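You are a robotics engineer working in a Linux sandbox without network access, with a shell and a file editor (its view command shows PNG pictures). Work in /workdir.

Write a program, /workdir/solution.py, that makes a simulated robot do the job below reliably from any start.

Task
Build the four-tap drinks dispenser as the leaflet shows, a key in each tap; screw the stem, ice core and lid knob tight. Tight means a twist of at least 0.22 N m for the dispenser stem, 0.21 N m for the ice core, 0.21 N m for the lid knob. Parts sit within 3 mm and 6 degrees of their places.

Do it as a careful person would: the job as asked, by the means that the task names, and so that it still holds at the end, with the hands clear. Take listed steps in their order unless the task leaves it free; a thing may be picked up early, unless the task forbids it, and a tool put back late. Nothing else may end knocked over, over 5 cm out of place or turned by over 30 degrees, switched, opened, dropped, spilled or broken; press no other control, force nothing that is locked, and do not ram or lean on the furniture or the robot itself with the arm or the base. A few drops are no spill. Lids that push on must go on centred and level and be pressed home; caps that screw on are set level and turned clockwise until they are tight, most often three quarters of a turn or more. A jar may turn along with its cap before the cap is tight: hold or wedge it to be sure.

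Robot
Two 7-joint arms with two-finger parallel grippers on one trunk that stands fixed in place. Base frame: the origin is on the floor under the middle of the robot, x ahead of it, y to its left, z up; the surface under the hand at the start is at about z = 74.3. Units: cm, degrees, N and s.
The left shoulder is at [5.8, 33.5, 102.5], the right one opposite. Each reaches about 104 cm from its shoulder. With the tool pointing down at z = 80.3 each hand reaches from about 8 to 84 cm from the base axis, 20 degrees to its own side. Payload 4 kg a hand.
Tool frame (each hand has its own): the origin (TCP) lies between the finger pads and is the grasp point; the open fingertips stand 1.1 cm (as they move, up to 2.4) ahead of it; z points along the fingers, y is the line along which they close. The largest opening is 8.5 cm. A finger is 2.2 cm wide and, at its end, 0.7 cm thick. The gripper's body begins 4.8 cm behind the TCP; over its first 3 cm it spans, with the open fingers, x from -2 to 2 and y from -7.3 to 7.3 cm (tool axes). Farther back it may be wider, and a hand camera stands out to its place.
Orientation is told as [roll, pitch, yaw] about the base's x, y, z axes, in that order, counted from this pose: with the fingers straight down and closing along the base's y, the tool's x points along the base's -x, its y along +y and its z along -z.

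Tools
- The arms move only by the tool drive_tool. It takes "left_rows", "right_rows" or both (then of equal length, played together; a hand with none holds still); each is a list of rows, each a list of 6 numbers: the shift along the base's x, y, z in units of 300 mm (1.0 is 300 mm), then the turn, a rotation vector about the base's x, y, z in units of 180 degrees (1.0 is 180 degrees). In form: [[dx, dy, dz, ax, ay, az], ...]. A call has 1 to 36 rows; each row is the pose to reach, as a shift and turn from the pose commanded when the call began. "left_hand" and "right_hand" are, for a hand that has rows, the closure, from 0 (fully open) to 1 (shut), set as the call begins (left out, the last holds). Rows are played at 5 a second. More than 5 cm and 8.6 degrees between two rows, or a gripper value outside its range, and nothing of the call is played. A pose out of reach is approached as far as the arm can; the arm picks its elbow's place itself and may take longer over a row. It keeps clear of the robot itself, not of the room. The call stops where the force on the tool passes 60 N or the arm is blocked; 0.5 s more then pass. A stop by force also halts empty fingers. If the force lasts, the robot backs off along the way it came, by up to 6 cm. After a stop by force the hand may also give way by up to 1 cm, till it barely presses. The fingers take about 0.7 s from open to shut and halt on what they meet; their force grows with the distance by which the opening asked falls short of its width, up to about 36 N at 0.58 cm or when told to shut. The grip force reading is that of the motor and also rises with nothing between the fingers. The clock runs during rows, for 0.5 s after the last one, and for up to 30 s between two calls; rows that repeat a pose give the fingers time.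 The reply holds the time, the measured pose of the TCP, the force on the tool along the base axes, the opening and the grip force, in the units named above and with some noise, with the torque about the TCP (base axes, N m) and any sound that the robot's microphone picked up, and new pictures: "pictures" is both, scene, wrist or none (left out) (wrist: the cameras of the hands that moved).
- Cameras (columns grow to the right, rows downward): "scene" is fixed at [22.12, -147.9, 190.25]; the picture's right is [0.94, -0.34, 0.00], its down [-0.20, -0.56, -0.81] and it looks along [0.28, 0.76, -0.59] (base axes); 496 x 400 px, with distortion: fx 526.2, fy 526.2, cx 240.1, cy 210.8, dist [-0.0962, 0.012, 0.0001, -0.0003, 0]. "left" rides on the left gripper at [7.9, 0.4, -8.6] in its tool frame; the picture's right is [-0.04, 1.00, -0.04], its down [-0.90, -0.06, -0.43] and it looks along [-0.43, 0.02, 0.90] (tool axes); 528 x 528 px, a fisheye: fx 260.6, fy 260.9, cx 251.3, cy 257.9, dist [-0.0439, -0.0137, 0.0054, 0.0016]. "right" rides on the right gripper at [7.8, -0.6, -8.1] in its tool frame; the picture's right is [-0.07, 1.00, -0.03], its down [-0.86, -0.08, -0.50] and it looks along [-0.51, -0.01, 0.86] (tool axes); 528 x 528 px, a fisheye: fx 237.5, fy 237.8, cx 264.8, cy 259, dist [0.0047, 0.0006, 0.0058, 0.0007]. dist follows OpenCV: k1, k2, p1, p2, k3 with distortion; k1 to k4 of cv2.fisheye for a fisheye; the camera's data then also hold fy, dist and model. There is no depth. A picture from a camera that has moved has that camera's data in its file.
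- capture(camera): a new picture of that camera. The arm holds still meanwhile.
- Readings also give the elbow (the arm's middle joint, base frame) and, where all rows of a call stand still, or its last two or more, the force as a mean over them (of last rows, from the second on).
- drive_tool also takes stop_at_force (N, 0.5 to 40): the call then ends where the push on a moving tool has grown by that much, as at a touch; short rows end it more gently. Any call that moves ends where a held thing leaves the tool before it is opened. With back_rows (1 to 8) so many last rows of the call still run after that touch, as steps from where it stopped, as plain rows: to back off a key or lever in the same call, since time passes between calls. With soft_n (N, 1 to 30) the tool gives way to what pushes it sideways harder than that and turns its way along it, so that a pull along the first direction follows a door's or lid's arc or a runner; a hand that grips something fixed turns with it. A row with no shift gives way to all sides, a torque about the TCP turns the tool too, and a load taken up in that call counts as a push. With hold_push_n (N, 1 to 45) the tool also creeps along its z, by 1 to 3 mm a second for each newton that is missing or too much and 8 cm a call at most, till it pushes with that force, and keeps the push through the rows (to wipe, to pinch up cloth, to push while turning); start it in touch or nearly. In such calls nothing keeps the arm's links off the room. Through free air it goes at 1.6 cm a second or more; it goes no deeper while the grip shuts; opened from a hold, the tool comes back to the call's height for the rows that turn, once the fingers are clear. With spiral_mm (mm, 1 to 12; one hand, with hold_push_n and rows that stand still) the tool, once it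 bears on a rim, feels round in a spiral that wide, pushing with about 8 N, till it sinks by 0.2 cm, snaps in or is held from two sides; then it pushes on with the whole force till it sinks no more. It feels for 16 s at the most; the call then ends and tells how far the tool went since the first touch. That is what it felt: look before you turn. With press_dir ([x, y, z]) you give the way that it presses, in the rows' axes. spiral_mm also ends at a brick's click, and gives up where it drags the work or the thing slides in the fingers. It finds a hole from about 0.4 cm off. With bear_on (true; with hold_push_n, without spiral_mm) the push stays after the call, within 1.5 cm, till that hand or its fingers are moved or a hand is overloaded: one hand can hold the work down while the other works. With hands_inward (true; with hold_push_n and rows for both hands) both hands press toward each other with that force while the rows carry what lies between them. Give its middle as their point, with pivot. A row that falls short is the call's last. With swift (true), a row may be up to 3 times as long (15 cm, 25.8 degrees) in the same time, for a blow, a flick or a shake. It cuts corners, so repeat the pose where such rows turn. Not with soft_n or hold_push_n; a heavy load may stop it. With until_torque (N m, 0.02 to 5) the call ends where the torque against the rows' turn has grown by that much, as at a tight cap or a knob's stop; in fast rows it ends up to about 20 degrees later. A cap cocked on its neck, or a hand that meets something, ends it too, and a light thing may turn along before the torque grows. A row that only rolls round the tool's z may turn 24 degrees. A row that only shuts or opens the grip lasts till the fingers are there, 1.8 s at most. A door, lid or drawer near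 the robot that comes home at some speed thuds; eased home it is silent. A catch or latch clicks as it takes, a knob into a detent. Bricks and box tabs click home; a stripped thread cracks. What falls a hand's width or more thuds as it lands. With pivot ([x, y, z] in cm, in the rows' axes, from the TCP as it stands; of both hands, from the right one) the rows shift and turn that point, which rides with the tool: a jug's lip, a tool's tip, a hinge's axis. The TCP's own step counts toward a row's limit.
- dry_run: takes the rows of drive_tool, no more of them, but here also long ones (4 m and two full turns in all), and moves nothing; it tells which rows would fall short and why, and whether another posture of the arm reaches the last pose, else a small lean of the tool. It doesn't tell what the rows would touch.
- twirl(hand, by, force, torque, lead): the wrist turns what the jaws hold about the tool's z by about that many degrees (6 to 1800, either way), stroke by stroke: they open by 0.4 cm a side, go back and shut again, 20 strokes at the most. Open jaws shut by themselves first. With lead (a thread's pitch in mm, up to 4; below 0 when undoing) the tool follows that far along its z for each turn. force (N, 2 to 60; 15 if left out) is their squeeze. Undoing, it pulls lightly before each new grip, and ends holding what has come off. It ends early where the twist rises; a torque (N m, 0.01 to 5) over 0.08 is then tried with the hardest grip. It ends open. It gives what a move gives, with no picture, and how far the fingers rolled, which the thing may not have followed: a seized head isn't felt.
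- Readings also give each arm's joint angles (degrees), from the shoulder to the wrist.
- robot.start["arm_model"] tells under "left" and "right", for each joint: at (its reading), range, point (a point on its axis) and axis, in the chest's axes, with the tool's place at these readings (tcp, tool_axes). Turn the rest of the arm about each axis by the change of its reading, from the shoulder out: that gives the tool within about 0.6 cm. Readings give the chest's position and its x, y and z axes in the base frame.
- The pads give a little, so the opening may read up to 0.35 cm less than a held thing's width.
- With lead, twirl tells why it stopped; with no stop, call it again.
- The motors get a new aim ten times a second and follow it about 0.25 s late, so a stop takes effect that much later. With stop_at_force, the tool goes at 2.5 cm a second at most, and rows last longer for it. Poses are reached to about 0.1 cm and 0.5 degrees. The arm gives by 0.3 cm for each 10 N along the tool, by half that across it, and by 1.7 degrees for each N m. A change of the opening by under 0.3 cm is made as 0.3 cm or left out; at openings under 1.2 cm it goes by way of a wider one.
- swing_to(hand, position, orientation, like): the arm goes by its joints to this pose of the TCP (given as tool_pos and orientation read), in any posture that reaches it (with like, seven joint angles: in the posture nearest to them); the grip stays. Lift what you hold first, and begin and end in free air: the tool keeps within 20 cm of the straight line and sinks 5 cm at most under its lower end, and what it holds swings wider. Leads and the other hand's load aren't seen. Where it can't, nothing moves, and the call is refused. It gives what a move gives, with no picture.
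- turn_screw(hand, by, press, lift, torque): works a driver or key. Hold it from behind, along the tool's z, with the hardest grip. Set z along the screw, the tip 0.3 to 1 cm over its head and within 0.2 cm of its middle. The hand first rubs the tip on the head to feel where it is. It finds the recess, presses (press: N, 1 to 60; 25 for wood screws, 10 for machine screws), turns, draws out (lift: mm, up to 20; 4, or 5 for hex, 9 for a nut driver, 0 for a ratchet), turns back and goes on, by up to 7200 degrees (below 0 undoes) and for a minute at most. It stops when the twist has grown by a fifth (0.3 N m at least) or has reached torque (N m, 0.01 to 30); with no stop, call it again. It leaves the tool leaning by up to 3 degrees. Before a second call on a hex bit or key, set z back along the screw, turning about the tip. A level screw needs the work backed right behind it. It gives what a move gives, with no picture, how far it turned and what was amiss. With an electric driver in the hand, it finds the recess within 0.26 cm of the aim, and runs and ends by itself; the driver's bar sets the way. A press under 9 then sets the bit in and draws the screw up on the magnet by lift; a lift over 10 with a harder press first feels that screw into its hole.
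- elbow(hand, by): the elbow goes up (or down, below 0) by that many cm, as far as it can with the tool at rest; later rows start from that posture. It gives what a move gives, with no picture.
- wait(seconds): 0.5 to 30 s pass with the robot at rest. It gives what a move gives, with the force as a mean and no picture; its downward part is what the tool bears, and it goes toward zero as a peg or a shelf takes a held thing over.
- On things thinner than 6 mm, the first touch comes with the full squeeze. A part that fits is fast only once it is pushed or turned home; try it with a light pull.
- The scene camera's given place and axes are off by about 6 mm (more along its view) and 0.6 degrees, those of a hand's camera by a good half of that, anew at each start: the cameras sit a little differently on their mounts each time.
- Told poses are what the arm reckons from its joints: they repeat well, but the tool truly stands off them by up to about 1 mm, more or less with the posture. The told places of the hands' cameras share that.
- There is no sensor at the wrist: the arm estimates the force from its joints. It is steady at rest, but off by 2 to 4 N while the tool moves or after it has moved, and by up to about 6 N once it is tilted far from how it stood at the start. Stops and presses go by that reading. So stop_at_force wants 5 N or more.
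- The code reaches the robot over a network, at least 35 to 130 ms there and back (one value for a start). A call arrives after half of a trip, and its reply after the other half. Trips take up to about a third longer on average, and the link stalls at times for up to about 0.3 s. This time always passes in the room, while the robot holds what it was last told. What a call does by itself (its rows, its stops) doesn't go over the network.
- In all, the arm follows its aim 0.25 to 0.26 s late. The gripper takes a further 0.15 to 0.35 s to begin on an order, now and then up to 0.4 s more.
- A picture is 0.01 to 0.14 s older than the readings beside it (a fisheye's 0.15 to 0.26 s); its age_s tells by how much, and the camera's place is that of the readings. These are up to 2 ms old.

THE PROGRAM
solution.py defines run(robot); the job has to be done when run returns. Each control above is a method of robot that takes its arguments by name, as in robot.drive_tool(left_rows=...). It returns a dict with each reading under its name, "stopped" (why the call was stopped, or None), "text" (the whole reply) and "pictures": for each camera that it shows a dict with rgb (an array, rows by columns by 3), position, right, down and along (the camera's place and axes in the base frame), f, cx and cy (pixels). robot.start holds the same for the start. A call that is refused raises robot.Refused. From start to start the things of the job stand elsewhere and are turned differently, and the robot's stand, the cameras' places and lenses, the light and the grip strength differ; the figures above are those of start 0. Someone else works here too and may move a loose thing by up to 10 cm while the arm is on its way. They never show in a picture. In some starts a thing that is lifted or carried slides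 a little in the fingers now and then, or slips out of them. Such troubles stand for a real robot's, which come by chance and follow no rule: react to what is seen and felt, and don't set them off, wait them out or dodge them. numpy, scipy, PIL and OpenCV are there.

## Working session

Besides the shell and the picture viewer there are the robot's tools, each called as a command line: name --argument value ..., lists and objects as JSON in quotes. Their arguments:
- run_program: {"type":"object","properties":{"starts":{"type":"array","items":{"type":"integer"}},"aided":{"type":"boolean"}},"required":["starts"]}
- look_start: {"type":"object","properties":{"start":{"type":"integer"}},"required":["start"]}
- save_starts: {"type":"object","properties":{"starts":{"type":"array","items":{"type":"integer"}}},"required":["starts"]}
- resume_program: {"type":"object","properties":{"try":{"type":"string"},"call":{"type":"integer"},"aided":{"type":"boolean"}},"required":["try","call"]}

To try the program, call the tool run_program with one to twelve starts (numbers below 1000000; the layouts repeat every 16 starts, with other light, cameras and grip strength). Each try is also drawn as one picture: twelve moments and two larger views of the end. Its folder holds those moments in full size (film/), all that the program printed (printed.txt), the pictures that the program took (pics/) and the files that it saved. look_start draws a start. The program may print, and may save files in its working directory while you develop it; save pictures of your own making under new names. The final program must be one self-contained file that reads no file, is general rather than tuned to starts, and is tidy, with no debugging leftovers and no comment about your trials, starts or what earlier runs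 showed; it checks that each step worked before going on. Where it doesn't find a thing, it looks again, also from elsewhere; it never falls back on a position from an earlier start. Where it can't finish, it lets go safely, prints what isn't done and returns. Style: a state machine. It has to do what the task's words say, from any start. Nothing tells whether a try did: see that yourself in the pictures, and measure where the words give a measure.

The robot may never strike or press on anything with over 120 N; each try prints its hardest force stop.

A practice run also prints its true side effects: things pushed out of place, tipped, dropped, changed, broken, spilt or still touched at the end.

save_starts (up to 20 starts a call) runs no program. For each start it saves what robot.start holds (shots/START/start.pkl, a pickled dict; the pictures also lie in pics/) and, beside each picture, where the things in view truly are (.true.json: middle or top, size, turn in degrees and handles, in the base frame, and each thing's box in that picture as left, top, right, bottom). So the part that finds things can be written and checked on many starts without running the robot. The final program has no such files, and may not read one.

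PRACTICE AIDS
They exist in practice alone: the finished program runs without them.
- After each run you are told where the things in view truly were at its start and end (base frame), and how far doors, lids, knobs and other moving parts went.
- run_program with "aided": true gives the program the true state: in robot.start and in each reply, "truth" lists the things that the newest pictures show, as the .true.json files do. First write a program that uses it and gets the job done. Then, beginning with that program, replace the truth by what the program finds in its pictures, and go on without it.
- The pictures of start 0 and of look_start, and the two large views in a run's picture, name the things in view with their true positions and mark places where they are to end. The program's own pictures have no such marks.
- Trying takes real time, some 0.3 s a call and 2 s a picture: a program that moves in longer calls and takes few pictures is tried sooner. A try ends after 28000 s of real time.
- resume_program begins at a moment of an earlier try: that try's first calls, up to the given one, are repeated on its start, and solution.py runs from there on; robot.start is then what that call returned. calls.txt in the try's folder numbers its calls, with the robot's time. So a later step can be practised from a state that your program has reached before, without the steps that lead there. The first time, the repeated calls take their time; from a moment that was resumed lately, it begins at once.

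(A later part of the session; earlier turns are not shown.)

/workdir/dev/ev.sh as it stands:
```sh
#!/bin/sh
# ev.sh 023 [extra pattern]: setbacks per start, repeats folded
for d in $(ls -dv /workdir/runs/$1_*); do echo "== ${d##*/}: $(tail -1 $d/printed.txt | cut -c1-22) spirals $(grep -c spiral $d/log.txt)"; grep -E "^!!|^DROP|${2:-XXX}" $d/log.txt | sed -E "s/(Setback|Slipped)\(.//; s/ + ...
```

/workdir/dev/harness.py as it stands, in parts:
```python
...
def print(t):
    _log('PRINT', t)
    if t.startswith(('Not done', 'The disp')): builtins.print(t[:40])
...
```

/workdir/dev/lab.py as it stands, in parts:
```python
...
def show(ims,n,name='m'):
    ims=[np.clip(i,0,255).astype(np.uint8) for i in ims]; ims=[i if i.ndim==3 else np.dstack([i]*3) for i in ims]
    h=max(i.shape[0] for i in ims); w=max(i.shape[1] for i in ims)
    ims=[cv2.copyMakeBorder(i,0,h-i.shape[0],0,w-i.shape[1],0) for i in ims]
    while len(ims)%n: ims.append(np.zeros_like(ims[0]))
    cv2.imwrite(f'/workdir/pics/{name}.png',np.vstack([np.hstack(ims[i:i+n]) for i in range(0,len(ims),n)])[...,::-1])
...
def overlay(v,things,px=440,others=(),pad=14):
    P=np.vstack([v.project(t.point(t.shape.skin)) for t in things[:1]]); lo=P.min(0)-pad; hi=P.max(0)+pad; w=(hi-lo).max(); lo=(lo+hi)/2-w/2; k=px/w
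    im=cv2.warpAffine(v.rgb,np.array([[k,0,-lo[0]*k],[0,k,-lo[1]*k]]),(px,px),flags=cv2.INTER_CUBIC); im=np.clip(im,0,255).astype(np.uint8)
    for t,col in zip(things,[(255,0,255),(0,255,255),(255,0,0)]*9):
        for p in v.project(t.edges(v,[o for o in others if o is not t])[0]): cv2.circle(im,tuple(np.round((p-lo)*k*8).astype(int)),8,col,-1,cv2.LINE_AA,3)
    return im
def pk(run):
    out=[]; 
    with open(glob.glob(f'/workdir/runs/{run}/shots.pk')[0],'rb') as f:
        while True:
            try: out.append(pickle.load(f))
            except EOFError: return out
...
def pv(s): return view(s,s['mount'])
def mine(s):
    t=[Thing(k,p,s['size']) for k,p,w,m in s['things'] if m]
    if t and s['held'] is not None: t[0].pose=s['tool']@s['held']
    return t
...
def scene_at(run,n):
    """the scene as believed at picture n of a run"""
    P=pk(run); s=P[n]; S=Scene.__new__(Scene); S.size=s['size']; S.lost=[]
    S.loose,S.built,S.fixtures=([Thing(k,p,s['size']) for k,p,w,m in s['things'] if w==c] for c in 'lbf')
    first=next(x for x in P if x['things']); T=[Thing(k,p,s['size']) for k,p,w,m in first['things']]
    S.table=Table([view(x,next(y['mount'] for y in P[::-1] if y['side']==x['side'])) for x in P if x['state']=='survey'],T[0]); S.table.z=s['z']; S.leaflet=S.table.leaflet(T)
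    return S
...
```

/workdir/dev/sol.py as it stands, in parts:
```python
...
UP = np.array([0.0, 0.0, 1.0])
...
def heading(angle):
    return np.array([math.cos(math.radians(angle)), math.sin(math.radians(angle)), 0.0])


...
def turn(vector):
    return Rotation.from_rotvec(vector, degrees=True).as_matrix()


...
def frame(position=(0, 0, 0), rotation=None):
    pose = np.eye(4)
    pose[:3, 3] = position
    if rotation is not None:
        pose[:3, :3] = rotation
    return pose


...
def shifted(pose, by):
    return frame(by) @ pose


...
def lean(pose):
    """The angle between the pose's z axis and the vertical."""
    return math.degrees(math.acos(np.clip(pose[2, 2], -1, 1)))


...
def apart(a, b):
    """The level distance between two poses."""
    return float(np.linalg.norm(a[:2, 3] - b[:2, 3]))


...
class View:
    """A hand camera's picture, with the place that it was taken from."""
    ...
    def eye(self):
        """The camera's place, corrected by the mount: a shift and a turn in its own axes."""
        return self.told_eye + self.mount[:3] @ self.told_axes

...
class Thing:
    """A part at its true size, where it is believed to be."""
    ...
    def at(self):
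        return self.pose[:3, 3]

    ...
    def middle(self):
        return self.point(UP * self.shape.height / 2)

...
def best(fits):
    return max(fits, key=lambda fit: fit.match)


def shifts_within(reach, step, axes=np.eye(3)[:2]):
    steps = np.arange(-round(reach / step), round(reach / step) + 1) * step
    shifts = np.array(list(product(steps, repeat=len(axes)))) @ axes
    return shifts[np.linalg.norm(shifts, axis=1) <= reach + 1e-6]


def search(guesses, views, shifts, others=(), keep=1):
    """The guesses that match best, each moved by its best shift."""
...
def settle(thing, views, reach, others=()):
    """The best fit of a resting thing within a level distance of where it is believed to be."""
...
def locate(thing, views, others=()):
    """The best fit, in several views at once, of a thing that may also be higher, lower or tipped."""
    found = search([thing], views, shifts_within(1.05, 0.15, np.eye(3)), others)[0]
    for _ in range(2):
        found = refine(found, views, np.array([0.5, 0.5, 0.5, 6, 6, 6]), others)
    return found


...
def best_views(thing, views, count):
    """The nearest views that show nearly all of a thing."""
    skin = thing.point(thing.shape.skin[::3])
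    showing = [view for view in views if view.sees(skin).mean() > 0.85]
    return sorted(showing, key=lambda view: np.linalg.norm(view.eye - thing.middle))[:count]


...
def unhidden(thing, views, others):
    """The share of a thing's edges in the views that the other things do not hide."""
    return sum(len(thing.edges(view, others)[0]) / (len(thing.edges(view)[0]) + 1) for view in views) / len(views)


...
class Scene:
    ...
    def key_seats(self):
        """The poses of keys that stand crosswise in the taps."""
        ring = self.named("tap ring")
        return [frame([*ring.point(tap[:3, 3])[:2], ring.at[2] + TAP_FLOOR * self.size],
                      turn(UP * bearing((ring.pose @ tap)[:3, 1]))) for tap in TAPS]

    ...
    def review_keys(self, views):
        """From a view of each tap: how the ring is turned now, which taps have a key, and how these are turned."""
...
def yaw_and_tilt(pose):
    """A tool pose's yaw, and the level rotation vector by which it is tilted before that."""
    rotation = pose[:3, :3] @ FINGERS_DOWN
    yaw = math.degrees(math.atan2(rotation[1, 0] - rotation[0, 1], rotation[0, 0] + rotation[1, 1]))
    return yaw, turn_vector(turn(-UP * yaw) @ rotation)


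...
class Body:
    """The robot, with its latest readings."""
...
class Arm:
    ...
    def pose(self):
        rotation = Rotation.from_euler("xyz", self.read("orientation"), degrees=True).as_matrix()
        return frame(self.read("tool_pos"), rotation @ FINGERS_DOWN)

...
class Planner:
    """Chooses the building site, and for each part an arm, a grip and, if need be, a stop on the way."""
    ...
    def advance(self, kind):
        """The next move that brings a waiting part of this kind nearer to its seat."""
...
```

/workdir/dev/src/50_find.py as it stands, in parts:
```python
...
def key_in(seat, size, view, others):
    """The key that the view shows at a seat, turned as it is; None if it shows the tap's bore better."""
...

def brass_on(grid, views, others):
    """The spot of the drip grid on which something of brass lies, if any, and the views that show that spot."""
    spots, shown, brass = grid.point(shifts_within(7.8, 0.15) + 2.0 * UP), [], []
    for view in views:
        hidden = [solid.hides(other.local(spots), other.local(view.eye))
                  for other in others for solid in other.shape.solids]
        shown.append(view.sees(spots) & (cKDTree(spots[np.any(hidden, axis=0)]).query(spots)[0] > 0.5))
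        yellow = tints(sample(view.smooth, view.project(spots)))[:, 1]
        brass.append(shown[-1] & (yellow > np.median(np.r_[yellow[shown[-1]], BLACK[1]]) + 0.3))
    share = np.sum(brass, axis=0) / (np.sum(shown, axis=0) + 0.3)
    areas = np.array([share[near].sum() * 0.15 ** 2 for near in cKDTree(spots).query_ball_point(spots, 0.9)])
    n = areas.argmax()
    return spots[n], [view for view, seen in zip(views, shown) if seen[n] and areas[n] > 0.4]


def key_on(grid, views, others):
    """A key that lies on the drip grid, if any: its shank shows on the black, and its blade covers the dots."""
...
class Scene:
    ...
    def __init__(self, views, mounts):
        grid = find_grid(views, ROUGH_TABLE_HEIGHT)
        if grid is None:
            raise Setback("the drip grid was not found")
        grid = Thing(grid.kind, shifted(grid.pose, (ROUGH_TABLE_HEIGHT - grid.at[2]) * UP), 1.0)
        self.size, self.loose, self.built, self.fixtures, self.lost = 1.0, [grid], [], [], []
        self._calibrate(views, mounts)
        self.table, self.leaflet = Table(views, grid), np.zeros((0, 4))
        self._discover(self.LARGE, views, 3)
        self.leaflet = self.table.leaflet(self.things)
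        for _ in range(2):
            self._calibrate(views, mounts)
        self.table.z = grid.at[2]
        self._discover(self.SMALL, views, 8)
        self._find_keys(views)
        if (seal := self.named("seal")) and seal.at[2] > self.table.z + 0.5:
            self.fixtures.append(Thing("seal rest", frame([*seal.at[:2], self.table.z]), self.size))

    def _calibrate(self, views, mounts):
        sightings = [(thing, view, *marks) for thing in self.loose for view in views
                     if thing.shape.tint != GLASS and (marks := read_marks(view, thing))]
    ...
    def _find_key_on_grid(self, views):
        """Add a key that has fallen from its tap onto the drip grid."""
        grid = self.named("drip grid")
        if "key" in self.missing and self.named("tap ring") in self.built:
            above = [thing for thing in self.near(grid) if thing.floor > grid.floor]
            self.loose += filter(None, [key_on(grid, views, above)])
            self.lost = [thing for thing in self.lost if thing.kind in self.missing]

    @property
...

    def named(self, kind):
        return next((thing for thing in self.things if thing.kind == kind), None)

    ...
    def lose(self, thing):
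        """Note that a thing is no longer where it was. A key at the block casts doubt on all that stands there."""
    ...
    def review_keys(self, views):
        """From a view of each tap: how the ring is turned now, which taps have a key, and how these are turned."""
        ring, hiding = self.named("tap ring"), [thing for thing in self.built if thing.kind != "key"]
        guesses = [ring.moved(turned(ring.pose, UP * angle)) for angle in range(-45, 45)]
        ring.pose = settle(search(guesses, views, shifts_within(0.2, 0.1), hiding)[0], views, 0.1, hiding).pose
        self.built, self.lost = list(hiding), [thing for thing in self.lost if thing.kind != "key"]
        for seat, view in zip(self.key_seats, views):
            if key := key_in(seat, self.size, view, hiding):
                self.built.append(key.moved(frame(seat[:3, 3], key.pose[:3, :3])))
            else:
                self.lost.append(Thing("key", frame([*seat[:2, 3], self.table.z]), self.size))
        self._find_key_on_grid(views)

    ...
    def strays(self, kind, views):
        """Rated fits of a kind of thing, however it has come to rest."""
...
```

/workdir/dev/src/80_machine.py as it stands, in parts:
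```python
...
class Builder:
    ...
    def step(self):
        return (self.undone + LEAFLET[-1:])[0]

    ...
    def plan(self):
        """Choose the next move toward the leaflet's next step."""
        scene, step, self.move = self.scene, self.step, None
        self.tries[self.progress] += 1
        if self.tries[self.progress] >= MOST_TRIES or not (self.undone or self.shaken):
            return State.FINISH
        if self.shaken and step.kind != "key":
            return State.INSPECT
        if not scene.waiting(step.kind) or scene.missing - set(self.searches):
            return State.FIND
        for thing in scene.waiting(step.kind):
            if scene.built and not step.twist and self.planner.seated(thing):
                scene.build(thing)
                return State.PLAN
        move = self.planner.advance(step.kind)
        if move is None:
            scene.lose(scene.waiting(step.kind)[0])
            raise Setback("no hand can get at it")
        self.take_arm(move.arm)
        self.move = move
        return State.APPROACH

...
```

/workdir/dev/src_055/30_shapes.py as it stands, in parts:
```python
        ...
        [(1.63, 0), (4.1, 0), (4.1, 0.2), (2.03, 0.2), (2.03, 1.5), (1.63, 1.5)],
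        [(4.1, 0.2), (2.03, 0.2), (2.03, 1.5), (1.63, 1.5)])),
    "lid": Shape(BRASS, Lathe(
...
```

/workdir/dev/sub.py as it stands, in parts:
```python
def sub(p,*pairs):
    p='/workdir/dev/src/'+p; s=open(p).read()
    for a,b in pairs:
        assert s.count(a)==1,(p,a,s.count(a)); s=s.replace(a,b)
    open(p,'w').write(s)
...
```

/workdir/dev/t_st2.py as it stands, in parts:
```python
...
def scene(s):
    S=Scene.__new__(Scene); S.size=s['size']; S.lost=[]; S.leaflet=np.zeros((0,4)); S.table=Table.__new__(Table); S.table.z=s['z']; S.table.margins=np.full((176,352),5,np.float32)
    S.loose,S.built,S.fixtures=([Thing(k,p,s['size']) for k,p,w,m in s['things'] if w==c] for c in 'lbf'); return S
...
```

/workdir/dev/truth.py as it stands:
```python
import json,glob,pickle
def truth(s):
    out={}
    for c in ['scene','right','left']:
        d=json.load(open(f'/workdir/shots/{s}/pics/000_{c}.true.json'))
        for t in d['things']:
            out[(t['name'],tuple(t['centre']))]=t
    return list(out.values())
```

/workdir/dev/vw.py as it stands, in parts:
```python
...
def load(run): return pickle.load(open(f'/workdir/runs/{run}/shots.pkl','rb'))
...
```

run_program --starts '[92,93]' --aided true

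```text
start 92: the program ran to its end; ended at 927 s after 311 calls; force stops 0; side effects: none; picture: runs/061_start92/film.png
truly, at the start (base frame, cm): dispenser foot middle [76.1, -17.6, 75.7], turned -75.0 degrees; drip pan middle [82.7, -1.0, 73.9], turned -100.0 degrees; drip grid middle [77.8, -37.2, 74.2], turned -89.0 degrees; tap ring middle [70.9, 21.9, 74.9], turned -76.0 degrees; tap key middle [56.2, -19.9, 75.2], turned -21.0 degrees; tap key middle [55.0, -23.9, 75.2], turned -159.0 degrees; tap key middle [53.8, -27.9, 75.2], turned 134.0 degrees; tap key middle [52.7, -31.9, 75.2], turned 109.0 degrees; rubber seal middle [60.4, -9.6, 74.4], turned 99.0 degrees; glass globe middle [89.2, 21.3, 77.0], turned -144.0 degrees; strainer ring middle [54.5, -51.3, 73.9], turned -92.0 degrees; dispenser lid middle [76.2, -52.0, 74.9], turned -101.0 degrees; dispenser stem middle [68.0, -0.9, 78.7], turned -95.0 degrees; ice core middle [63.0, -40.5, 78.9], turned -100.0 degrees; lid knob middle [61.8, -32.8, 74.6], turned -93.0 degrees; key block middle [54.4, -25.9, 73.9], turned -106.0 degrees
truly, at the end (base frame, cm): dispenser foot middle [58.0, -53.0, 75.7], turned -95.0 degrees; drip pan middle [58.0, -53.0, 75.3], turned -74.0 degrees; drip grid middle [58.0, -53.0, 76.0], turned -110.0 degrees; tap ring middle [57.9, -53.0, 84.2], turned -111.0 degrees; tap key middle [60.4, -46.8, 86.1], turned -19.0 degrees; tap key middle [55.5, -59.2, 86.1], turned 157.0 degrees; tap key middle [51.7, -50.6, 86.1], turned 68.0 degrees; tap key middle [64.1, -55.4, 86.1], turned 68.0 degrees; rubber seal middle [57.9, -52.9, 86.2], turned 47.0 degrees; glass globe middle [58.0, -52.9, 90.4], turned 150.0 degrees; strainer ring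 middle [58.0, -52.9, 87.6], turned -90.0 degrees; dispenser lid middle [57.9, -52.9, 95.6], turned -99.0 degrees; dispenser stem middle [58.0, -53.0, 82.7], turned 145.0 degrees; ice core middle [58.0, -53.0, 92.7], turned 133.0 degrees; lid knob middle [58.0, -53.0, 98.8], turned -72.0 degrees
The dispenser is built.

start 93: the program ran to its end; ended at 951 s after 313 calls; force stops 0; side effects: none; picture: runs/061_start93/film.png
truly, at the start (base frame, cm): dispenser foot middle [65.3, -27.9, 75.9], turned -84.0 degrees; drip pan middle [80.5, -10.5, 73.8], turned -96.0 degrees; drip grid middle [70.8, -52.1, 74.2], turned -93.0 degrees; tap ring middle [67.1, 7.6, 74.9], turned -39.0 degrees; tap key middle [47.5, -33.3, 75.3], turned 179.0 degrees; tap key middle [47.1, -37.7, 75.3], turned -150.0 degrees; tap key middle [46.7, -42.2, 75.3], turned -115.0 degrees; tap key middle [46.2, -46.7, 75.3], turned -157.0 degrees; rubber seal middle [54.4, -21.0, 74.5], turned 86.0 degrees; glass globe middle [89.7, 6.8, 77.3], turned -107.0 degrees; strainer ring middle [47.2, -57.8, 73.8], turned -92.0 degrees; dispenser lid middle [69.0, -69.4, 75.0], turned -115.0 degrees; dispenser stem middle [60.0, -7.9, 79.1], turned -104.0 degrees; ice core middle [53.0, -49.1, 79.3], turned -102.0 degrees; lid knob middle [56.6, -44.4, 74.6], turned -80.0 degrees; key block middle [46.9, -40.0, 73.9], turned -95.0 degrees
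truly, at the end (base frame, cm): drip pan middle [66.2, -30.1, 75.4], turned -68.0 degrees; drip grid middle [66.1, -30.1, 76.1], turned -76.0 degrees; tap ring middle [66.1, -30.0, 85.0], turned -38.0 degrees; tap key middle [61.7, -35.6, 87.0], turned 142.0 degrees; tap key middle [70.4, -24.3, 87.0], turned 146.0 degrees; tap key middle [71.7, -34.4, 87.0], turned -128.0 degrees; tap key middle [60.5, -25.7, 87.0], turned -127.0 degrees; rubber seal middle [66.2, -30.0, 87.1], turned 64.0 degrees; glass globe middle [66.1, -30.0, 91.6], turned -158.0 degrees; strainer ring middle [66.1, -29.9, 88.7], turned -61.0 degrees; dispenser lid middle [66.1, -30.0, 97.2], turned -89.0 degrees; dispenser stem middle [66.1, -30.0, 83.4], turned 127.0 degrees; ice core middle [66.1, -30.0, 94.1], turned 129.0 degrees; lid knob middle [66.1, -30.0, 100.8], turned -47.0 degrees; key block middle [46.9, -40.0, 73.9], turned -95.0 degrees
The dispenser is built.
```

```bash
cd /workdir/dev; ./ev.sh 061 'KEYS|FOUND' 110; cat ../runs/060_start93/pics/285_right.json | tr -d ' \n' | cut -c1-600; echo; awk '{printf "%s:%s ",$1,$2}' ../runs/060_start92/calls.txt | cut -c1-520; echo; cat src/20_camera.py | sed -n 1,200p | grep -n "class View" -A42
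```

```text
== 061_start92: The dispenser is built spirals 0
!! lower seal: it caught on the way down')
 KEYS v[91, 92, 93, 94] ring -0.6 -21:3.5/0 69:1.1/2 159:-0.0/-1 -111:-0.3/-2
 KEYS v[95, 96, 97, 98] ring -0.4 -20:0.4/-1 70:0.0/2 160:1.2/-1 -110:-0.1/-2
!! lower lid: it caught on the way down')
 KEYS v[115, 116, 117, 118] ring 0.4 -21:0.2/-1 69:0.4/2 159:-1.4/-1 -111:-0.6/-2
== 061_start93: The dispenser is built spirals 2
!! lift tap ring: it slipped out of the fingers')
 FOUND v[37, 38, 39] tap ring m0.66 lean 0 rise 0.0 err[ 0.09 0.03 -0.06] tilt 0
 KEYS v[85, 86, 87, 88] ring 1.4 56:-0.4/4 146:-0.5/1 -124:-1.4/0 -34:-1.2/0
!! approach lid: it is not where it was')
 FOUND v[95, 96, 97] lid m0.77 lean 0 rise 0.0 err[-0.02 0.04 -0.11] tilt 0
 KEYS v[108, 109, 110, 111] ring 0.7 53:1.5/4 143:-0.4/1 -127:-1.0/0 -37:-1.1/0
{"position":[62.79,-18.13,99.43],"right":[0.559,-0.8292,-0.0004],"down":[-0.7495,-0.5055,0.4274],"along":[-0.3546,-0.2386,-0.904],"f":247.8,"cx":249.2,"cy":269.5,"fy":248.1,"dist":[-0.0407,-0.005,0.0045,0.0006],"model":"fisheye","age_s":0.181}

1:7.5 2:15.9 3:17.6 4:20.5 5:23.6 6:26.3 7:30.6 8:35.3 9:40.0 10:57.1 11:62.7 12:64.6 13:66.1 14:68.3 15:70.7 16:72.1 17:75.4 18:77.5 19:78.7 20:81.3 21:84.0 22:86.9 23:95.4 24:97.4 25:99.0 26:101.2 27:103.5 28:105.5 29:107.4 30:110.2 31:112.9 32:115.8 33:123.9 34:125.6 35:127.2 36:129.4 37:133.3 38:135.3 39:137.1 40:141.8 41:144.6 42:147.5 43:155.4 44:157.3 45:158.8 46:161.1 47:164.3 48:167.3 49:169.1 50:173.8 51:176.7 52:179.6 53:192.5 54:195.3 55:198.2 56:208.5 57:210.4 58:212.4 59:214.0 60:219.7 61:222.6 62:225

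3:class View:
4-    """A hand camera's picture, with the place that it was taken from."""
5-
6-    def __init__(self, picture, side, tool, gap, mount):
7-        self.side, self.tool, self.gap = side, tool, round(gap, 1)
8-        self.rgb = np.asarray(picture["rgb"], np.float32)
9-        self.told_eye = np.array(picture["position"], float)
10-        self.told_axes = np.array([picture["right"], picture["down"], picture["along"]], float)
11-        self.focal = np.array([picture["f"], picture.get("fy", picture["f"])])
12-        self.centre = np.array([picture["cx"], picture["cy"]])
13-        self.lens = np.array(picture["dist"], float)
14-        self.size = np.array(self.rgb.shape[1::-1])
15-        self.smooth = cv2.GaussianBlur(self.rgb, (0, 0), 0.6)
16-        self.grain, self.directions = edge_directions(self.smooth)
17-        self.mount = mount
18-
19-    @property
20-    def eye(self):
21-        """The camera's place, corrected by the mount: a shift and a turn in its own axes."""
22-        return self.told_eye + self.mount[:3] @ self.told_axes
23-
24-    @property
25-    def axes(self):
26-        return cv2.Rodrigues(np.radians(self.mount[3:]))[0] @ self.told_axes
27-
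28-    def from_pose(self, tool):
29-        """The same camera at another tool pose, to tell what it would see from there."""
30-        view, change = copy(self), tool @ np.linalg.inv(self.tool)
31-        view.tool, view.told_eye, view.told_axes = tool, place(change, self.told_eye), self.told_axes @ change[:3, :3].T
32-        return view
33-
34-    def _stretch(self, angle):
35-        a2, k = angle * angle, self.lens
36-        return 1 + a2 * (k[0] + a2 * (k[1] + a2 * (k[2] + a2 * k[3])))
37-
38-    def project(self, points):
39-        q = (points - self.eye) @ self.axes.T
40-        radius = np.hypot(q[..., 0], q[..., 1]) + 1e-9
41-        angle = np.minimum(np.arctan2(radius, q[..., 2]), 1.4)
42-        return q[..., :2] * (angle * self._stretch(angle) / radius)[..., None] * self.focal + self.centre
43-
44-    def rays(self, pixels):
45-        m = (pixels - self.centre) / self.focal
```

```bash
cd /workdir/dev; cat >> lab.py <<'E'
def raw_view(run,n,like,gap=0):
    """a saved picture of an unaided run, with the mounts of a logged run of that start"""
    import json
    f=glob.glob(f"/workdir/runs/{run}/pics/{n:03d}_*.png")[0]; side=f.split('_')[-1][:-4]; p=json.load(open(f[:-3]+'json')); p['rgb']=cv2.imread(f)[...,::-1]
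    s=next(x for x in pk(like)[::-1] if x['side']==side); cam=lambda p:frame(p['position'],np.array([p['right'],p['down'],p['along']]).T)
    return View(p,side,cam(p)@np.linalg.inv(cam(s['picture']))@s['tool'],gap,s['mount'])
E
cat > t_cock.py <<'E'
from lab import *
import time
S=scene_at('061_start93',85)
for t in S.built: t.pose=shifted(t.pose,[-0.97,-1.07,0])
ims=[]
for ns in((284,285,286,288),(297,299,300,301)):
    V=[raw_view('060_start93',n,'061_start93') for n in ns]
    S.review_keys(V); hiding=[t for t in S.built if t.kind!='key']; print([k.at for k in S.built if k.kind=='key'],[(k.kind,k.at) for k in S.loose if k.kind=='key'])
    for seat in S.key_seats:
        t0=time.time()
        G=[Thing('key',seat@frame(1.4*S.size*UP,turn(ang*heading(a)))@frame(-d*UP,turn(UP*yaw)),S.size) for ang,d in((10,0.7),(20,0.3)) for a in range(0,360,45) for yaw in range(0,180,20)]
        sh=[v for v in V if unhidden(G[0],[v],hiding)>0.6]
        F=[locate(g,sh,hiding) for g in search(G,sh,shifts_within(0.3,0.1,np.eye(3)),hiding,3)]; f=best(F)
        print(seat[:3,3],len(sh),[round(x.match,2) for x in F],'rel',(f.at-seat[:3,3])@seat[:3,:3],'mid',f.middle,'axis',f.pose[:3,2]@seat[:3,:3],round(lean(f.pose)),round(time.time()-t0,1))
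        if f.at[2]-seat[2,3]>.4: ims+=[overlay(v,[f],330,pad=25) for v in sh]
pickle.dump(S,open('s93.pkl','wb'))
show(ims,4)
E
python t_cock.py
```

```text
[array([ 59.45, -26.69,  84.99]), array([ 60.78, -36.74,  84.99]), array([ 70.83, -35.41,  84.99])] []
[ 69.5  -25.36  84.99] 4 [0.45, 0.43, 0.27] rel [-0.34 -0.01  1.28] mid [ 69.14 -25.63  88.02] axis [0.25 0.24 0.94] 20 3.1
[ 59.45 -26.69  84.99] 4 [0.22, 0.21, 0.38] rel [ 0.53 -0.1  -0.04] mid [ 59.29 -26.88  86.78] axis [-0.15  0.05  0.99] 9 3.0
[ 60.78 -36.74  84.99] 3 [0.3, 0.27, 0.29] rel [ 0.28 -0.33  0.07] mid [ 60.71 -36.94  86.9 ] axis [-0.11  0.07  0.99] 8 2.4
[ 70.83 -35.41  84.99] 4 [0.32, 0.36, 0.37] rel [-0.31  0.14  0.08] mid [ 70.8  -35.52  86.9 ] axis [ 0.12 -0.1   0.99] 9 3.0
[array([ 69.5 , -25.36,  84.99]), array([ 59.45, -26.69,  84.99]), array([ 60.78, -36.74,  84.99]), array([ 70.83, -35.41,  84.99])] []
[ 69.5  -25.36  84.99] 4 [0.5, 0.41, 0.38] rel [-0.06 -0.04  1.37] mid [ 69.05 -25.53  88.13] axis [0.17 0.24 0.95] 17 3.0
[ 59.45 -26.69  84.99] 4 [0.32, 0.33, 0.14] rel [ 0.14 -0.55  0.22] mid [ 59.23 -26.58  87.03] axis [-0.05  0.16  0.98] 10 3.1
[ 60.78 -36.74  84.99] 4 [0.43, 0.38, 0.27] rel [-0.46  0.05 -0.  ] mid [ 60.64 -36.56  86.83] axis [0.13 0.   0.99] 7 3.0
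[ 70.83 -35.41  84.99] 4 [0.48, 0.42, 0.46] rel [-0.25  0.09  0.24] mid [ 70.76 -35.42  87.08] axis [ 0.1  -0.02  0.99] 6 3.0
```

View /workdir/pics/m.png

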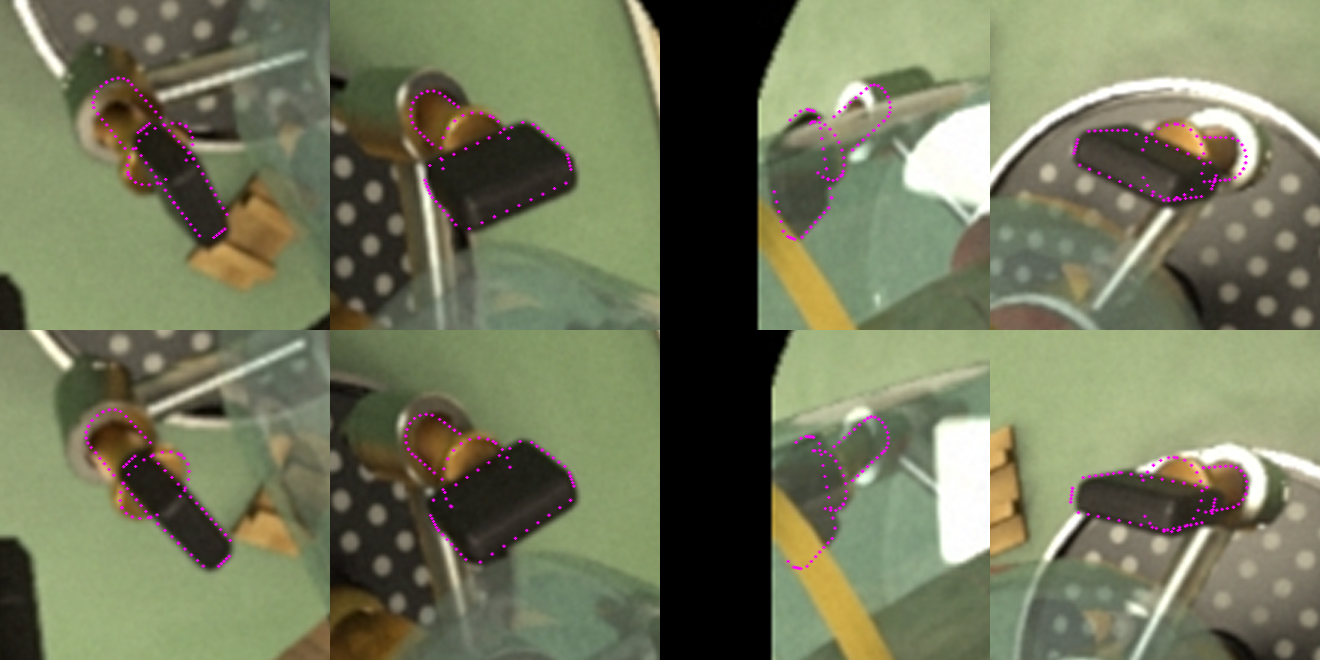

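```bash
cd /workdir/dev; cat > t_cock2.py <<'E'
from lab import *
def stuck(seat,size,V,hiding):
    G=[Thing('key',seat@frame(1.2*size*UP,turn(18*heading(a))@turn(UP*yaw)),size) for a in range(0,360,45) for yaw in range(0,180,20)]
    sh=best_views(Thing('key',seat,size),V,3)
    return best([locate(g,sh,hiding) for g in search(G,sh,shifts_within(0.36,0.12,np.eye(3)),hiding,3)]),sh
def row(S,V):
    S.review_keys(V); hiding=[t for t in S.built if t.kind!='key']; out=[]
    for seat in S.key_seats:
        f,sh=stuck(seat,S.size,V,hiding); k=[k for k in S.built if k.kind=='key' and apart(k.pose,seat)<1]
        l=locate(k[0],sh,hiding) if k else None
        out.append(f"{len(sh)} seat {l.match:.2f}/{l.at[2]-seat[2,3]:+.1f}" if k else 'none'); out[-1]+=f" st {f.match:.2f}/{f.at[2]-seat[2,3]:+.1f}"
    return ' | '.join(out)
if __name__=='__main__':
  if len(sys.argv)<2:
    S=pickle.load(open('s93.pkl','rb'))
    for ns in((284,285,286,288),(297,299,300,301)):
        V=[raw_view('060_start93',n,'061_start93') for n in ns]; print(row(S,V))
    hiding=[t for t in S.built if t.kind!='key']; seat=S.key_seats[0]; f,_=stuck(seat,S.size,V,hiding)
    S.built=[t for t in S.built if apart(t.pose,seat)>1]; S.loose.append(f)
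    P=Planner(S,Body(FakeRobot).arms); m=P.advance('key'); print(m and (m.arm.side,m.width,m.opening,m.to_seat,m.cost,yaw_and_tilt(m.grip),yaw_and_tilt(f.pose@m.grip)))
  for d in sorted(sum([glob.glob(f'/workdir/runs/{a}') for a in sys.argv[1:]],[])):
    run=os.path.basename(d); P=pk(run); n=[k for k,s in enumerate(P) if s['state']=='inspect']
    if n: S=scene_at(run,n[0]); print(run[:3],run[9:],row(S,[pv(P[k]) for k in n[:4]]),flush=True)
E
python t_cock2.py & python t_cock2.py '055_*' > o1.txt; wait; cat o1.txt
```

```text
none st 0.48/+1.3 | 3 seat 0.40/-0.0 st 0.24/+0.9 | 3 seat 0.47/-0.0 st 0.22/+0.9 | 3 seat 0.51/+0.1 st 0.35/+0.4
3 seat 0.28/-0.6 st 0.56/+1.3 | 3 seat 0.38/+0.1 st 0.32/+0.3 | 3 seat 0.44/+0.1 st 0.28/+0.2 | 3 seat 0.47/+0.4 st 0.45/+0.4
('right', np.float64(2.5533145171626996), 1.8, False, np.float64(84.52347046522313), (89.99999999999999, array([  0., -20.,   0.])), (-114.78653398627964, array([ 18.06, -10.37,   0.  ])))
055 81 3 seat 0.61/+0.1 st 0.53/+0.3 | 3 seat 0.42/+0.2 st 0.23/+1.2 | 3 seat 0.49/+0.2 st 0.30/+0.4 | 3 seat 0.62/+0.1 st 0.44/+0.2
055 82 3 seat 0.43/+0.2 st 0.21/+0.4 | 3 seat 0.53/+0.2 st 0.43/+0.3 | 3 seat 0.41/+0.0 st 0.22/+1.6 | 3 seat 0.40/+0.2 st 0.32/+0.3
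055 83 3 seat 0.44/+0.2 st 0.22/+1.3 | 3 seat 0.57/+0.2 st 0.45/+0.4 | 3 seat 0.50/+0.1 st 0.42/+0.3 | 3 seat 0.42/+0.2 st 0.28/+0.8
055 84 3 seat 0.49/+0.1 st 0.29/+0.8 | 3 seat 0.31/-0.0 st 0.26/+0.4 | 3 seat 0.37/-0.0 st 0.24/+1.6 | 3 seat 0.51/+0.1 st 0.41/+0.3
055 85 3 seat 0.39/+0.0 st 0.18/+0.7 | 3 seat 0.51/+0.2 st 0.29/+0.7 | 3 seat 0.40/+0.1 st 0.25/+0.4 | 3 seat 0.32/+0.2 st 0.31/+0.3
055 86 3 seat 0.44/-0.0 st 0.24/+1.2 | 3 seat 0.43/+0.2 st 0.21/+1.2 | 3 seat 0.40/+0.2 st 0.30/+0.3 | 3 seat 0.38/+0.1 st 0.19/+1.7
055 87 3 seat 0.50/+0.2 st 0.29/+0.8 | 3 seat 0.31/+0.1 st 0.23/+0.3 | 3 seat 0.37/+0.2 st 0.29/+0.4 | 3 seat 0.47/+0.2 st 0.34/+0.6
055 88 3 seat 0.43/-0.1 st 0.22/+1.2 | 3 seat 0.30/-0.0 st 0.21/+1.6 | 3 seat 0.50/+0.0 st 0.23/+1.6 | 3 seat 0.50/+0.2 st 0.42/+0.4
055 89 3 seat 0.52/+0.2 st 0.25/+0.6 | 3 seat 0.50/-0.0 st 0.40/+0.4 | 3 seat 0.38/+0.2 st 0.23/+0.6 | 3 seat 0.45/+0.2 st 0.30/+1.6
055 90 3 seat 0.36/+0.0 st 0.25/+0.4 | 3 seat 0.44/+0.2 st 0.20/+0.6 | 3 seat 0.31/-0.0 st 0.20/+1.2 | 3 seat 0.32/+0.2 st 0.26/+1.3
055 91 3 seat 0.59/+0.1 st 0.39/+0.6 | 3 seat 0.41/+0.2 st 0.22/+1.3 | 3 seat 0.49/+0.1 st 0.33/+0.4 | 3 seat 0.55/+0.1 st 0.27/+0.7
```

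```bash
cd /workdir/dev; diff -rq src src_055; sed -n 36,140p src/10_geometry.py; sed -n 1,50p src/30_shapes.py; cat sub.py
```

```text
def unit(v):
    return v / (np.linalg.norm(v, axis=-1, keepdims=True) + 1e-12)


def wrap(angle, period=360.0):
    return (angle + period / 2) % period - period / 2


def heading(angle):
    return np.array([math.cos(math.radians(angle)), math.sin(math.radians(angle)), 0.0])


def bearing(v):
    return math.degrees(math.atan2(v[1], v[0]))


def turn(vector):
    return Rotation.from_rotvec(vector, degrees=True).as_matrix()


def turn_vector(matrix):
    return Rotation.from_matrix(matrix).as_rotvec(degrees=True)


def frame(position=(0, 0, 0), rotation=None):
    pose = np.eye(4)
    pose[:3, 3] = position
    if rotation is not None:
        pose[:3, :3] = rotation
    return pose


def place(pose, points):
    return np.asarray(points, float) @ pose[:3, :3].T + pose[:3, 3]


def shifted(pose, by):
    return frame(by) @ pose


def turned(pose, vector, about=None):
    """The pose turned by a rotation vector about a point, by default its origin."""
    about = pose[:3, 3] if about is None else about
    return frame(about, turn(vector)) @ frame(-about) @ pose


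def yawed(pose, step, about=None):
    """An array of the pose turned about the vertical, step by step, all the way round."""
    return np.array([turned(pose, UP * yaw, about) for yaw in np.arange(0, 360, step)])


def lean(pose):
    """The angle between the pose's z axis and the vertical."""
    return math.degrees(math.acos(np.clip(pose[2, 2], -1, 1)))


def uprighted(pose, about=None):
    return turned(pose, unit(np.cross(pose[:3, 2], UP)) * lean(pose), about)


def apart(a, b):
    """The level distance between two poses."""
    return float(np.linalg.norm(a[:2, 3] - b[:2, 3]))


def pivot_between(a, b):
    """Where the vertical axis stands about which one pose has turned into another."""
    change = b @ np.linalg.inv(a)
    rotation = uprighted(change)[:2, :2]
    return np.linalg.solve(np.eye(2) - rotation, b[:2, 3] - rotation @ a[:2, 3])


def tool_axes(yaw, tilt=0.0):
    """Fingers down, tilted about the closing line so that the camera rises, then yawed."""
    return turn(UP * yaw) @ turn([0, tilt, 0]) @ FINGERS_DOWN


def sample(image, pixels):
    """Interpolated values of an image at an array of (column, row) places."""
    flat = np.asarray(pixels, np.float32).reshape(-1, 2)
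    padded = np.resize(flat, (len(flat) // 512 + 1, 512, 2))
    values = cv2.remap(image, padded, None, cv2.INTER_LINEAR)
    return values.reshape(-1, *image.shape[2:])[:len(flat)].reshape(pixels.shape[:-1] + image.shape[2:])


# ---------------------------------------------------------------- the gripper's shape

FULL_GAP = 8.5
WRIST_BACK = 31.0


def fingertip(gap):
    """How far the fingertips stand ahead of the TCP at this opening."""
    return math.sqrt(5.715 ** 2 - (gap / 2 - 0.52) ** 2) - 3.27


@lru_cache(maxsize=None)
def hand_balls(gap):
    """Balls (x, y, z, radius) in the tool frame that fill the hand and the wrist."""
    half, tip = gap / 2, fingertip(gap)
    finger = [(x, half + 0.37, tip - z, 0.42) for x in (-0.75, 0, 0.75) for z in np.linspace(0.35, 3.5, 6)]
    finger += [(0, half + 0.7, tip - z, 0.7) for z in (1.4, 2.3, 3.2)]
    for (y0, z0), (y1, z1), xs in (((half + 0.8, tip - 4.5), (1.3, -7.7), (-1.25, 0, 1.25)),
                                   ((half + 2.2, tip - 4.8), (6.0, tip - 9.0), (-0.7, 0.7))):
# ---------------------------------------------------------------- shapes

class Lathe:
    """A turned solid: a closed profile of (radius, height), and its sharp circles."""

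    def __init__(self, profile, circles=(), at=np.eye(4), outline=True):
        self.profile = np.array(profile + profile[:1], float)
        self.circles, self.at, self.back = circles, at, np.linalg.inv(at)
        self.outline = outline

    def edges(self, eye):
        """Points on the circles and the outline as seen from the eye, with their tangents."""
        eye = place(self.back, eye)
        points, tangents = [], []
        for r, z in self.circles:
            a = np.linspace(0, 2 * np.pi, int(16 + 12 * r), endpoint=False)
            points.append(np.c_[r * np.cos(a), r * np.sin(a), np.full_like(a, z)])
            tangents.append(np.c_[-np.sin(a), np.cos(a), 0 * a])
        for start, end in zip(self.profile, self.profile[1:]):
            dr, dz = unit(end - start)
            if dz < 0.3 or not self.outline:
                continue
            n = math.ceil(np.linalg.norm(end - start) / 0.2)
            r, z = (start + (end - start) * ((np.arange(n) + 0.5) / n)[:, None]).T
            cosine = (dz * r - dr * (z - eye[2])) / (dz * math.hypot(*eye[:2]) + 1e-9)
            r, z, cosine = (v[np.abs(cosine) < 0.8] for v in (r, z, cosine))
            for sign in (-1, 1):
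                a = math.atan2(eye[1], eye[0]) + sign * np.arccos(cosine)
                points.append(np.c_[r * np.cos(a), r * np.sin(a), z])
                tangents.append(np.c_[dr * np.cos(a), dr * np.sin(a), np.full_like(a, dz)])
        return place(self.at, np.vstack(points)), np.vstack(tangents) @ self.at[:3, :3].T

    def hides(self, points, eye):
        """Which points have this solid between them and the eye."""
        p = place(self.back, points)[:, None]
        d = unit(place(self.back, eye) - p)
        start, step = self.profile[:-1], np.diff(self.profile, axis=0)
        a, b = step[:, 1], -step[:, 0]
        level, slope = a * start[:, 0] + b * (start[:, 1] - p[..., 2]), -b * d[..., 2]
        qa = a * a * (d[..., :2] ** 2).sum(-1) - slope ** 2 + 1e-12
        qb = a * a * (p[..., :2] * d[..., :2]).sum(-1) - level * slope
        qc = a * a * (p[..., :2] ** 2).sum(-1) - level ** 2
        hidden = np.zeros(len(points), bool)
        for sign in (-1, 1):
            t = (sign * np.sqrt(np.maximum(qb * qb - qa * qc, 0)) - qb) / qa
            q = p + t[..., None] * d
            rz = np.stack([np.hypot(q[..., 0], q[..., 1]), q[..., 2]], -1) - start
            along = np.clip((rz * step).sum(-1) / ((step ** 2).sum(-1) + 1e-12), 0, 1)
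            hidden |= ((np.linalg.norm(rz - along[..., None] * step, axis=-1) < 1e-3) & (t > 0.03)).any(1)
        return hidden
def sub(p,*pairs):
    p='/workdir/dev/src/'+p; s=open(p).read()
    for a,b in pairs:
        assert s.count(a)==1,(p,a,s.count(a)); s=s.replace(a,b)
    open(p,'w').write(s)
def cut(p,a,b,new):
    p='/workdir/dev/src/'+p; s=open(p).read(); i=s.index(a); j=s.index(b,i) if b else len(s)
    open(p,'w').write(s[:i]+new+s[j:])
```

```bash
cd /workdir/dev; cat > t_str.py <<'E'
from lab import *
E=[];M=[]
for d in sorted(glob.glob('/workdir/runs/055_*')+glob.glob('/workdir/runs/061_*')):
    for s in pk(os.path.basename(d)):
        if s['kind']=='strainer' and s['state']in('approach','check') and s['truth']:
            T=[t for t in s['truth'] if t['name']=='strainer ring']; t=mine(s)[0]
            if not T or np.linalg.norm(t.middle-T[0]['centre'])>1: continue
            O=[Thing(k,p,s['size']) for k,p,w,m in s['things'] if not m and k in('ice core',)]
            f=settle(t,[pv(s)],0.6,O); E.append(np.linalg.norm((f.middle-T[0]['centre'])[:2])); M.append((s['state']=='check',f.match))
M=np.array(M); print(len(E),np.mean(E),np.max(E),[(M[M[:,0]==c,1].mean().round(2),M[M[:,0]==c,1].min().round(2)) for c in(0,1)])
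E
python t_str.py
python - <<'E'
from sub import *
sub('30_shapes.py',("[(4.1, 0.2), (2.03, 0.2), (2.03, 1.5), (1.63, 1.5)])),","[(4.1, 0), (4.1, 0.2), (2.03, 0.2), (2.03, 1.5), (1.63, 1.5), (1.63, 0)]), leans=(12, 24, 36, 48, 165, 180)),"))
sub('50_find.py',('''def brass_on(''','''def key_stuck_in(seat, size, views, others):
    """The key that has jumped up from a seat and leans in the tap's mouth, if the views show such a one."""
    views = best_views(Thing("key", seat, size), views, 3) or views
    guesses = [Thing("key", seat @ frame(1.2 * size * UP, turn(18 * heading(way)) @ turn(UP * yaw)), size)
               for way, yaw in product(range(0, 360, 45), range(0, 180, 20))]
    guesses = search(guesses, views, shifts_within(0.36, 0.12, np.eye(3)), others, 3)
    key = best([locate(guess, views, others) for guess in guesses])
    return key if key.match > 0.38 and 0.8 < key.at[2] - seat[2, 3] < 2.0 else None


def brass_on('''),
('''            self.loose += filter(None, [key_on(grid, views, above)])
            self.lost = [thing for thing in self.lost if thing.kind in self.missing]
''','''            self.loose += filter(None, [key_on(grid, views, above)])
'''),
('''        for seat, view in zip(self.key_seats, views):
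            if key := key_in(seat, self.size, view, hiding):
''','''        self.loose = [thing for thing in self.loose if not self.at_tap(thing)]
        for seat, view in zip(self.key_seats, views):
            if key := key_stuck_in(seat, self.size, views, hiding):
                self.loose.append(key)
            elif key := key_in(seat, self.size, view, hiding):
'''),
('''self.size))
        self._find_key_on_grid(views)
''','''self.size))
        self._find_key_on_grid(views)
        self.lost = [thing for thing in self.lost if thing.kind in self.missing]
'''),
('''    def named(self, kind):''','''    def at_tap(self, thing):
        """Whether a thing is a key up at the taps."""
        return thing.kind == "key" and thing.floor > self.table.z + 10

    def named(self, kind):'''))
sub('80_machine.py',('''        if self.shaken and step.kind != "key":
''','''        if (self.shaken and step.kind != "key") or any(map(scene.at_tap, scene.lost)):
'''))
E
./build.sh; python t_str.py
cat > t_flip.py <<'E'
from lab import *
P=pk('061_start92'); n=next(k for k,s in enumerate(P) if s['things']); S=scene_at('061_start92',n)
t=S.named('strainer'); S.lose(t); t.pose=frame([68,-33,S.table.z]); ims=[]
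for ns in((29,31,32),(44,45,46),(57,59,60)):
    V=[raw_view('060_start92',k,'061_start92') for k in ns]
    F=sorted(S.strays('strainer',V),key=lambda f:-f.match)
    print([(round(f.match,2),round(lean(f.pose)),f.middle.round(1).tolist()) for f in F[:2]],[(round(f.match,2),round(lean(f.pose))) for f in F if lean(f.pose)<90][:1]); ims+=[overlay(v,F[:1],300) for v in V]
    if ns[0]==29: S.loose.append(F[0]); pickle.dump(S,open('s92.pkl','wb')); S.loose.pop()
show(ims,3)
E
python t_flip.py
```

```text
31 0.10760788753569281 0.2316679838145093 [(np.float64(0.73), np.float64(0.69)), (np.float64(0.58), np.float64(0.5))]
31 0.111843172847219 0.22767343551586536 [(np.float64(0.74), np.float64(0.68)), (np.float64(0.57), np.float64(0.5))]
[(np.float64(0.88), 178, [70.5, -33.2, 73.9]), (np.float64(0.88), 177, [70.5, -33.2, 73.9])] [(np.float64(0.23), 6)]
[(np.float64(0.87), 175, [71.0, -32.4, 73.9]), (np.float64(0.87), 175, [71.0, -32.3, 73.9])] [(np.float64(0.25), 3)]
[(np.float64(0.87), 171, [73.2, -32.9, 74.1]), (np.float64(0.87), 171, [73.2, -32.9, 74.1])] [(np.float64(0.25), 2)]
```

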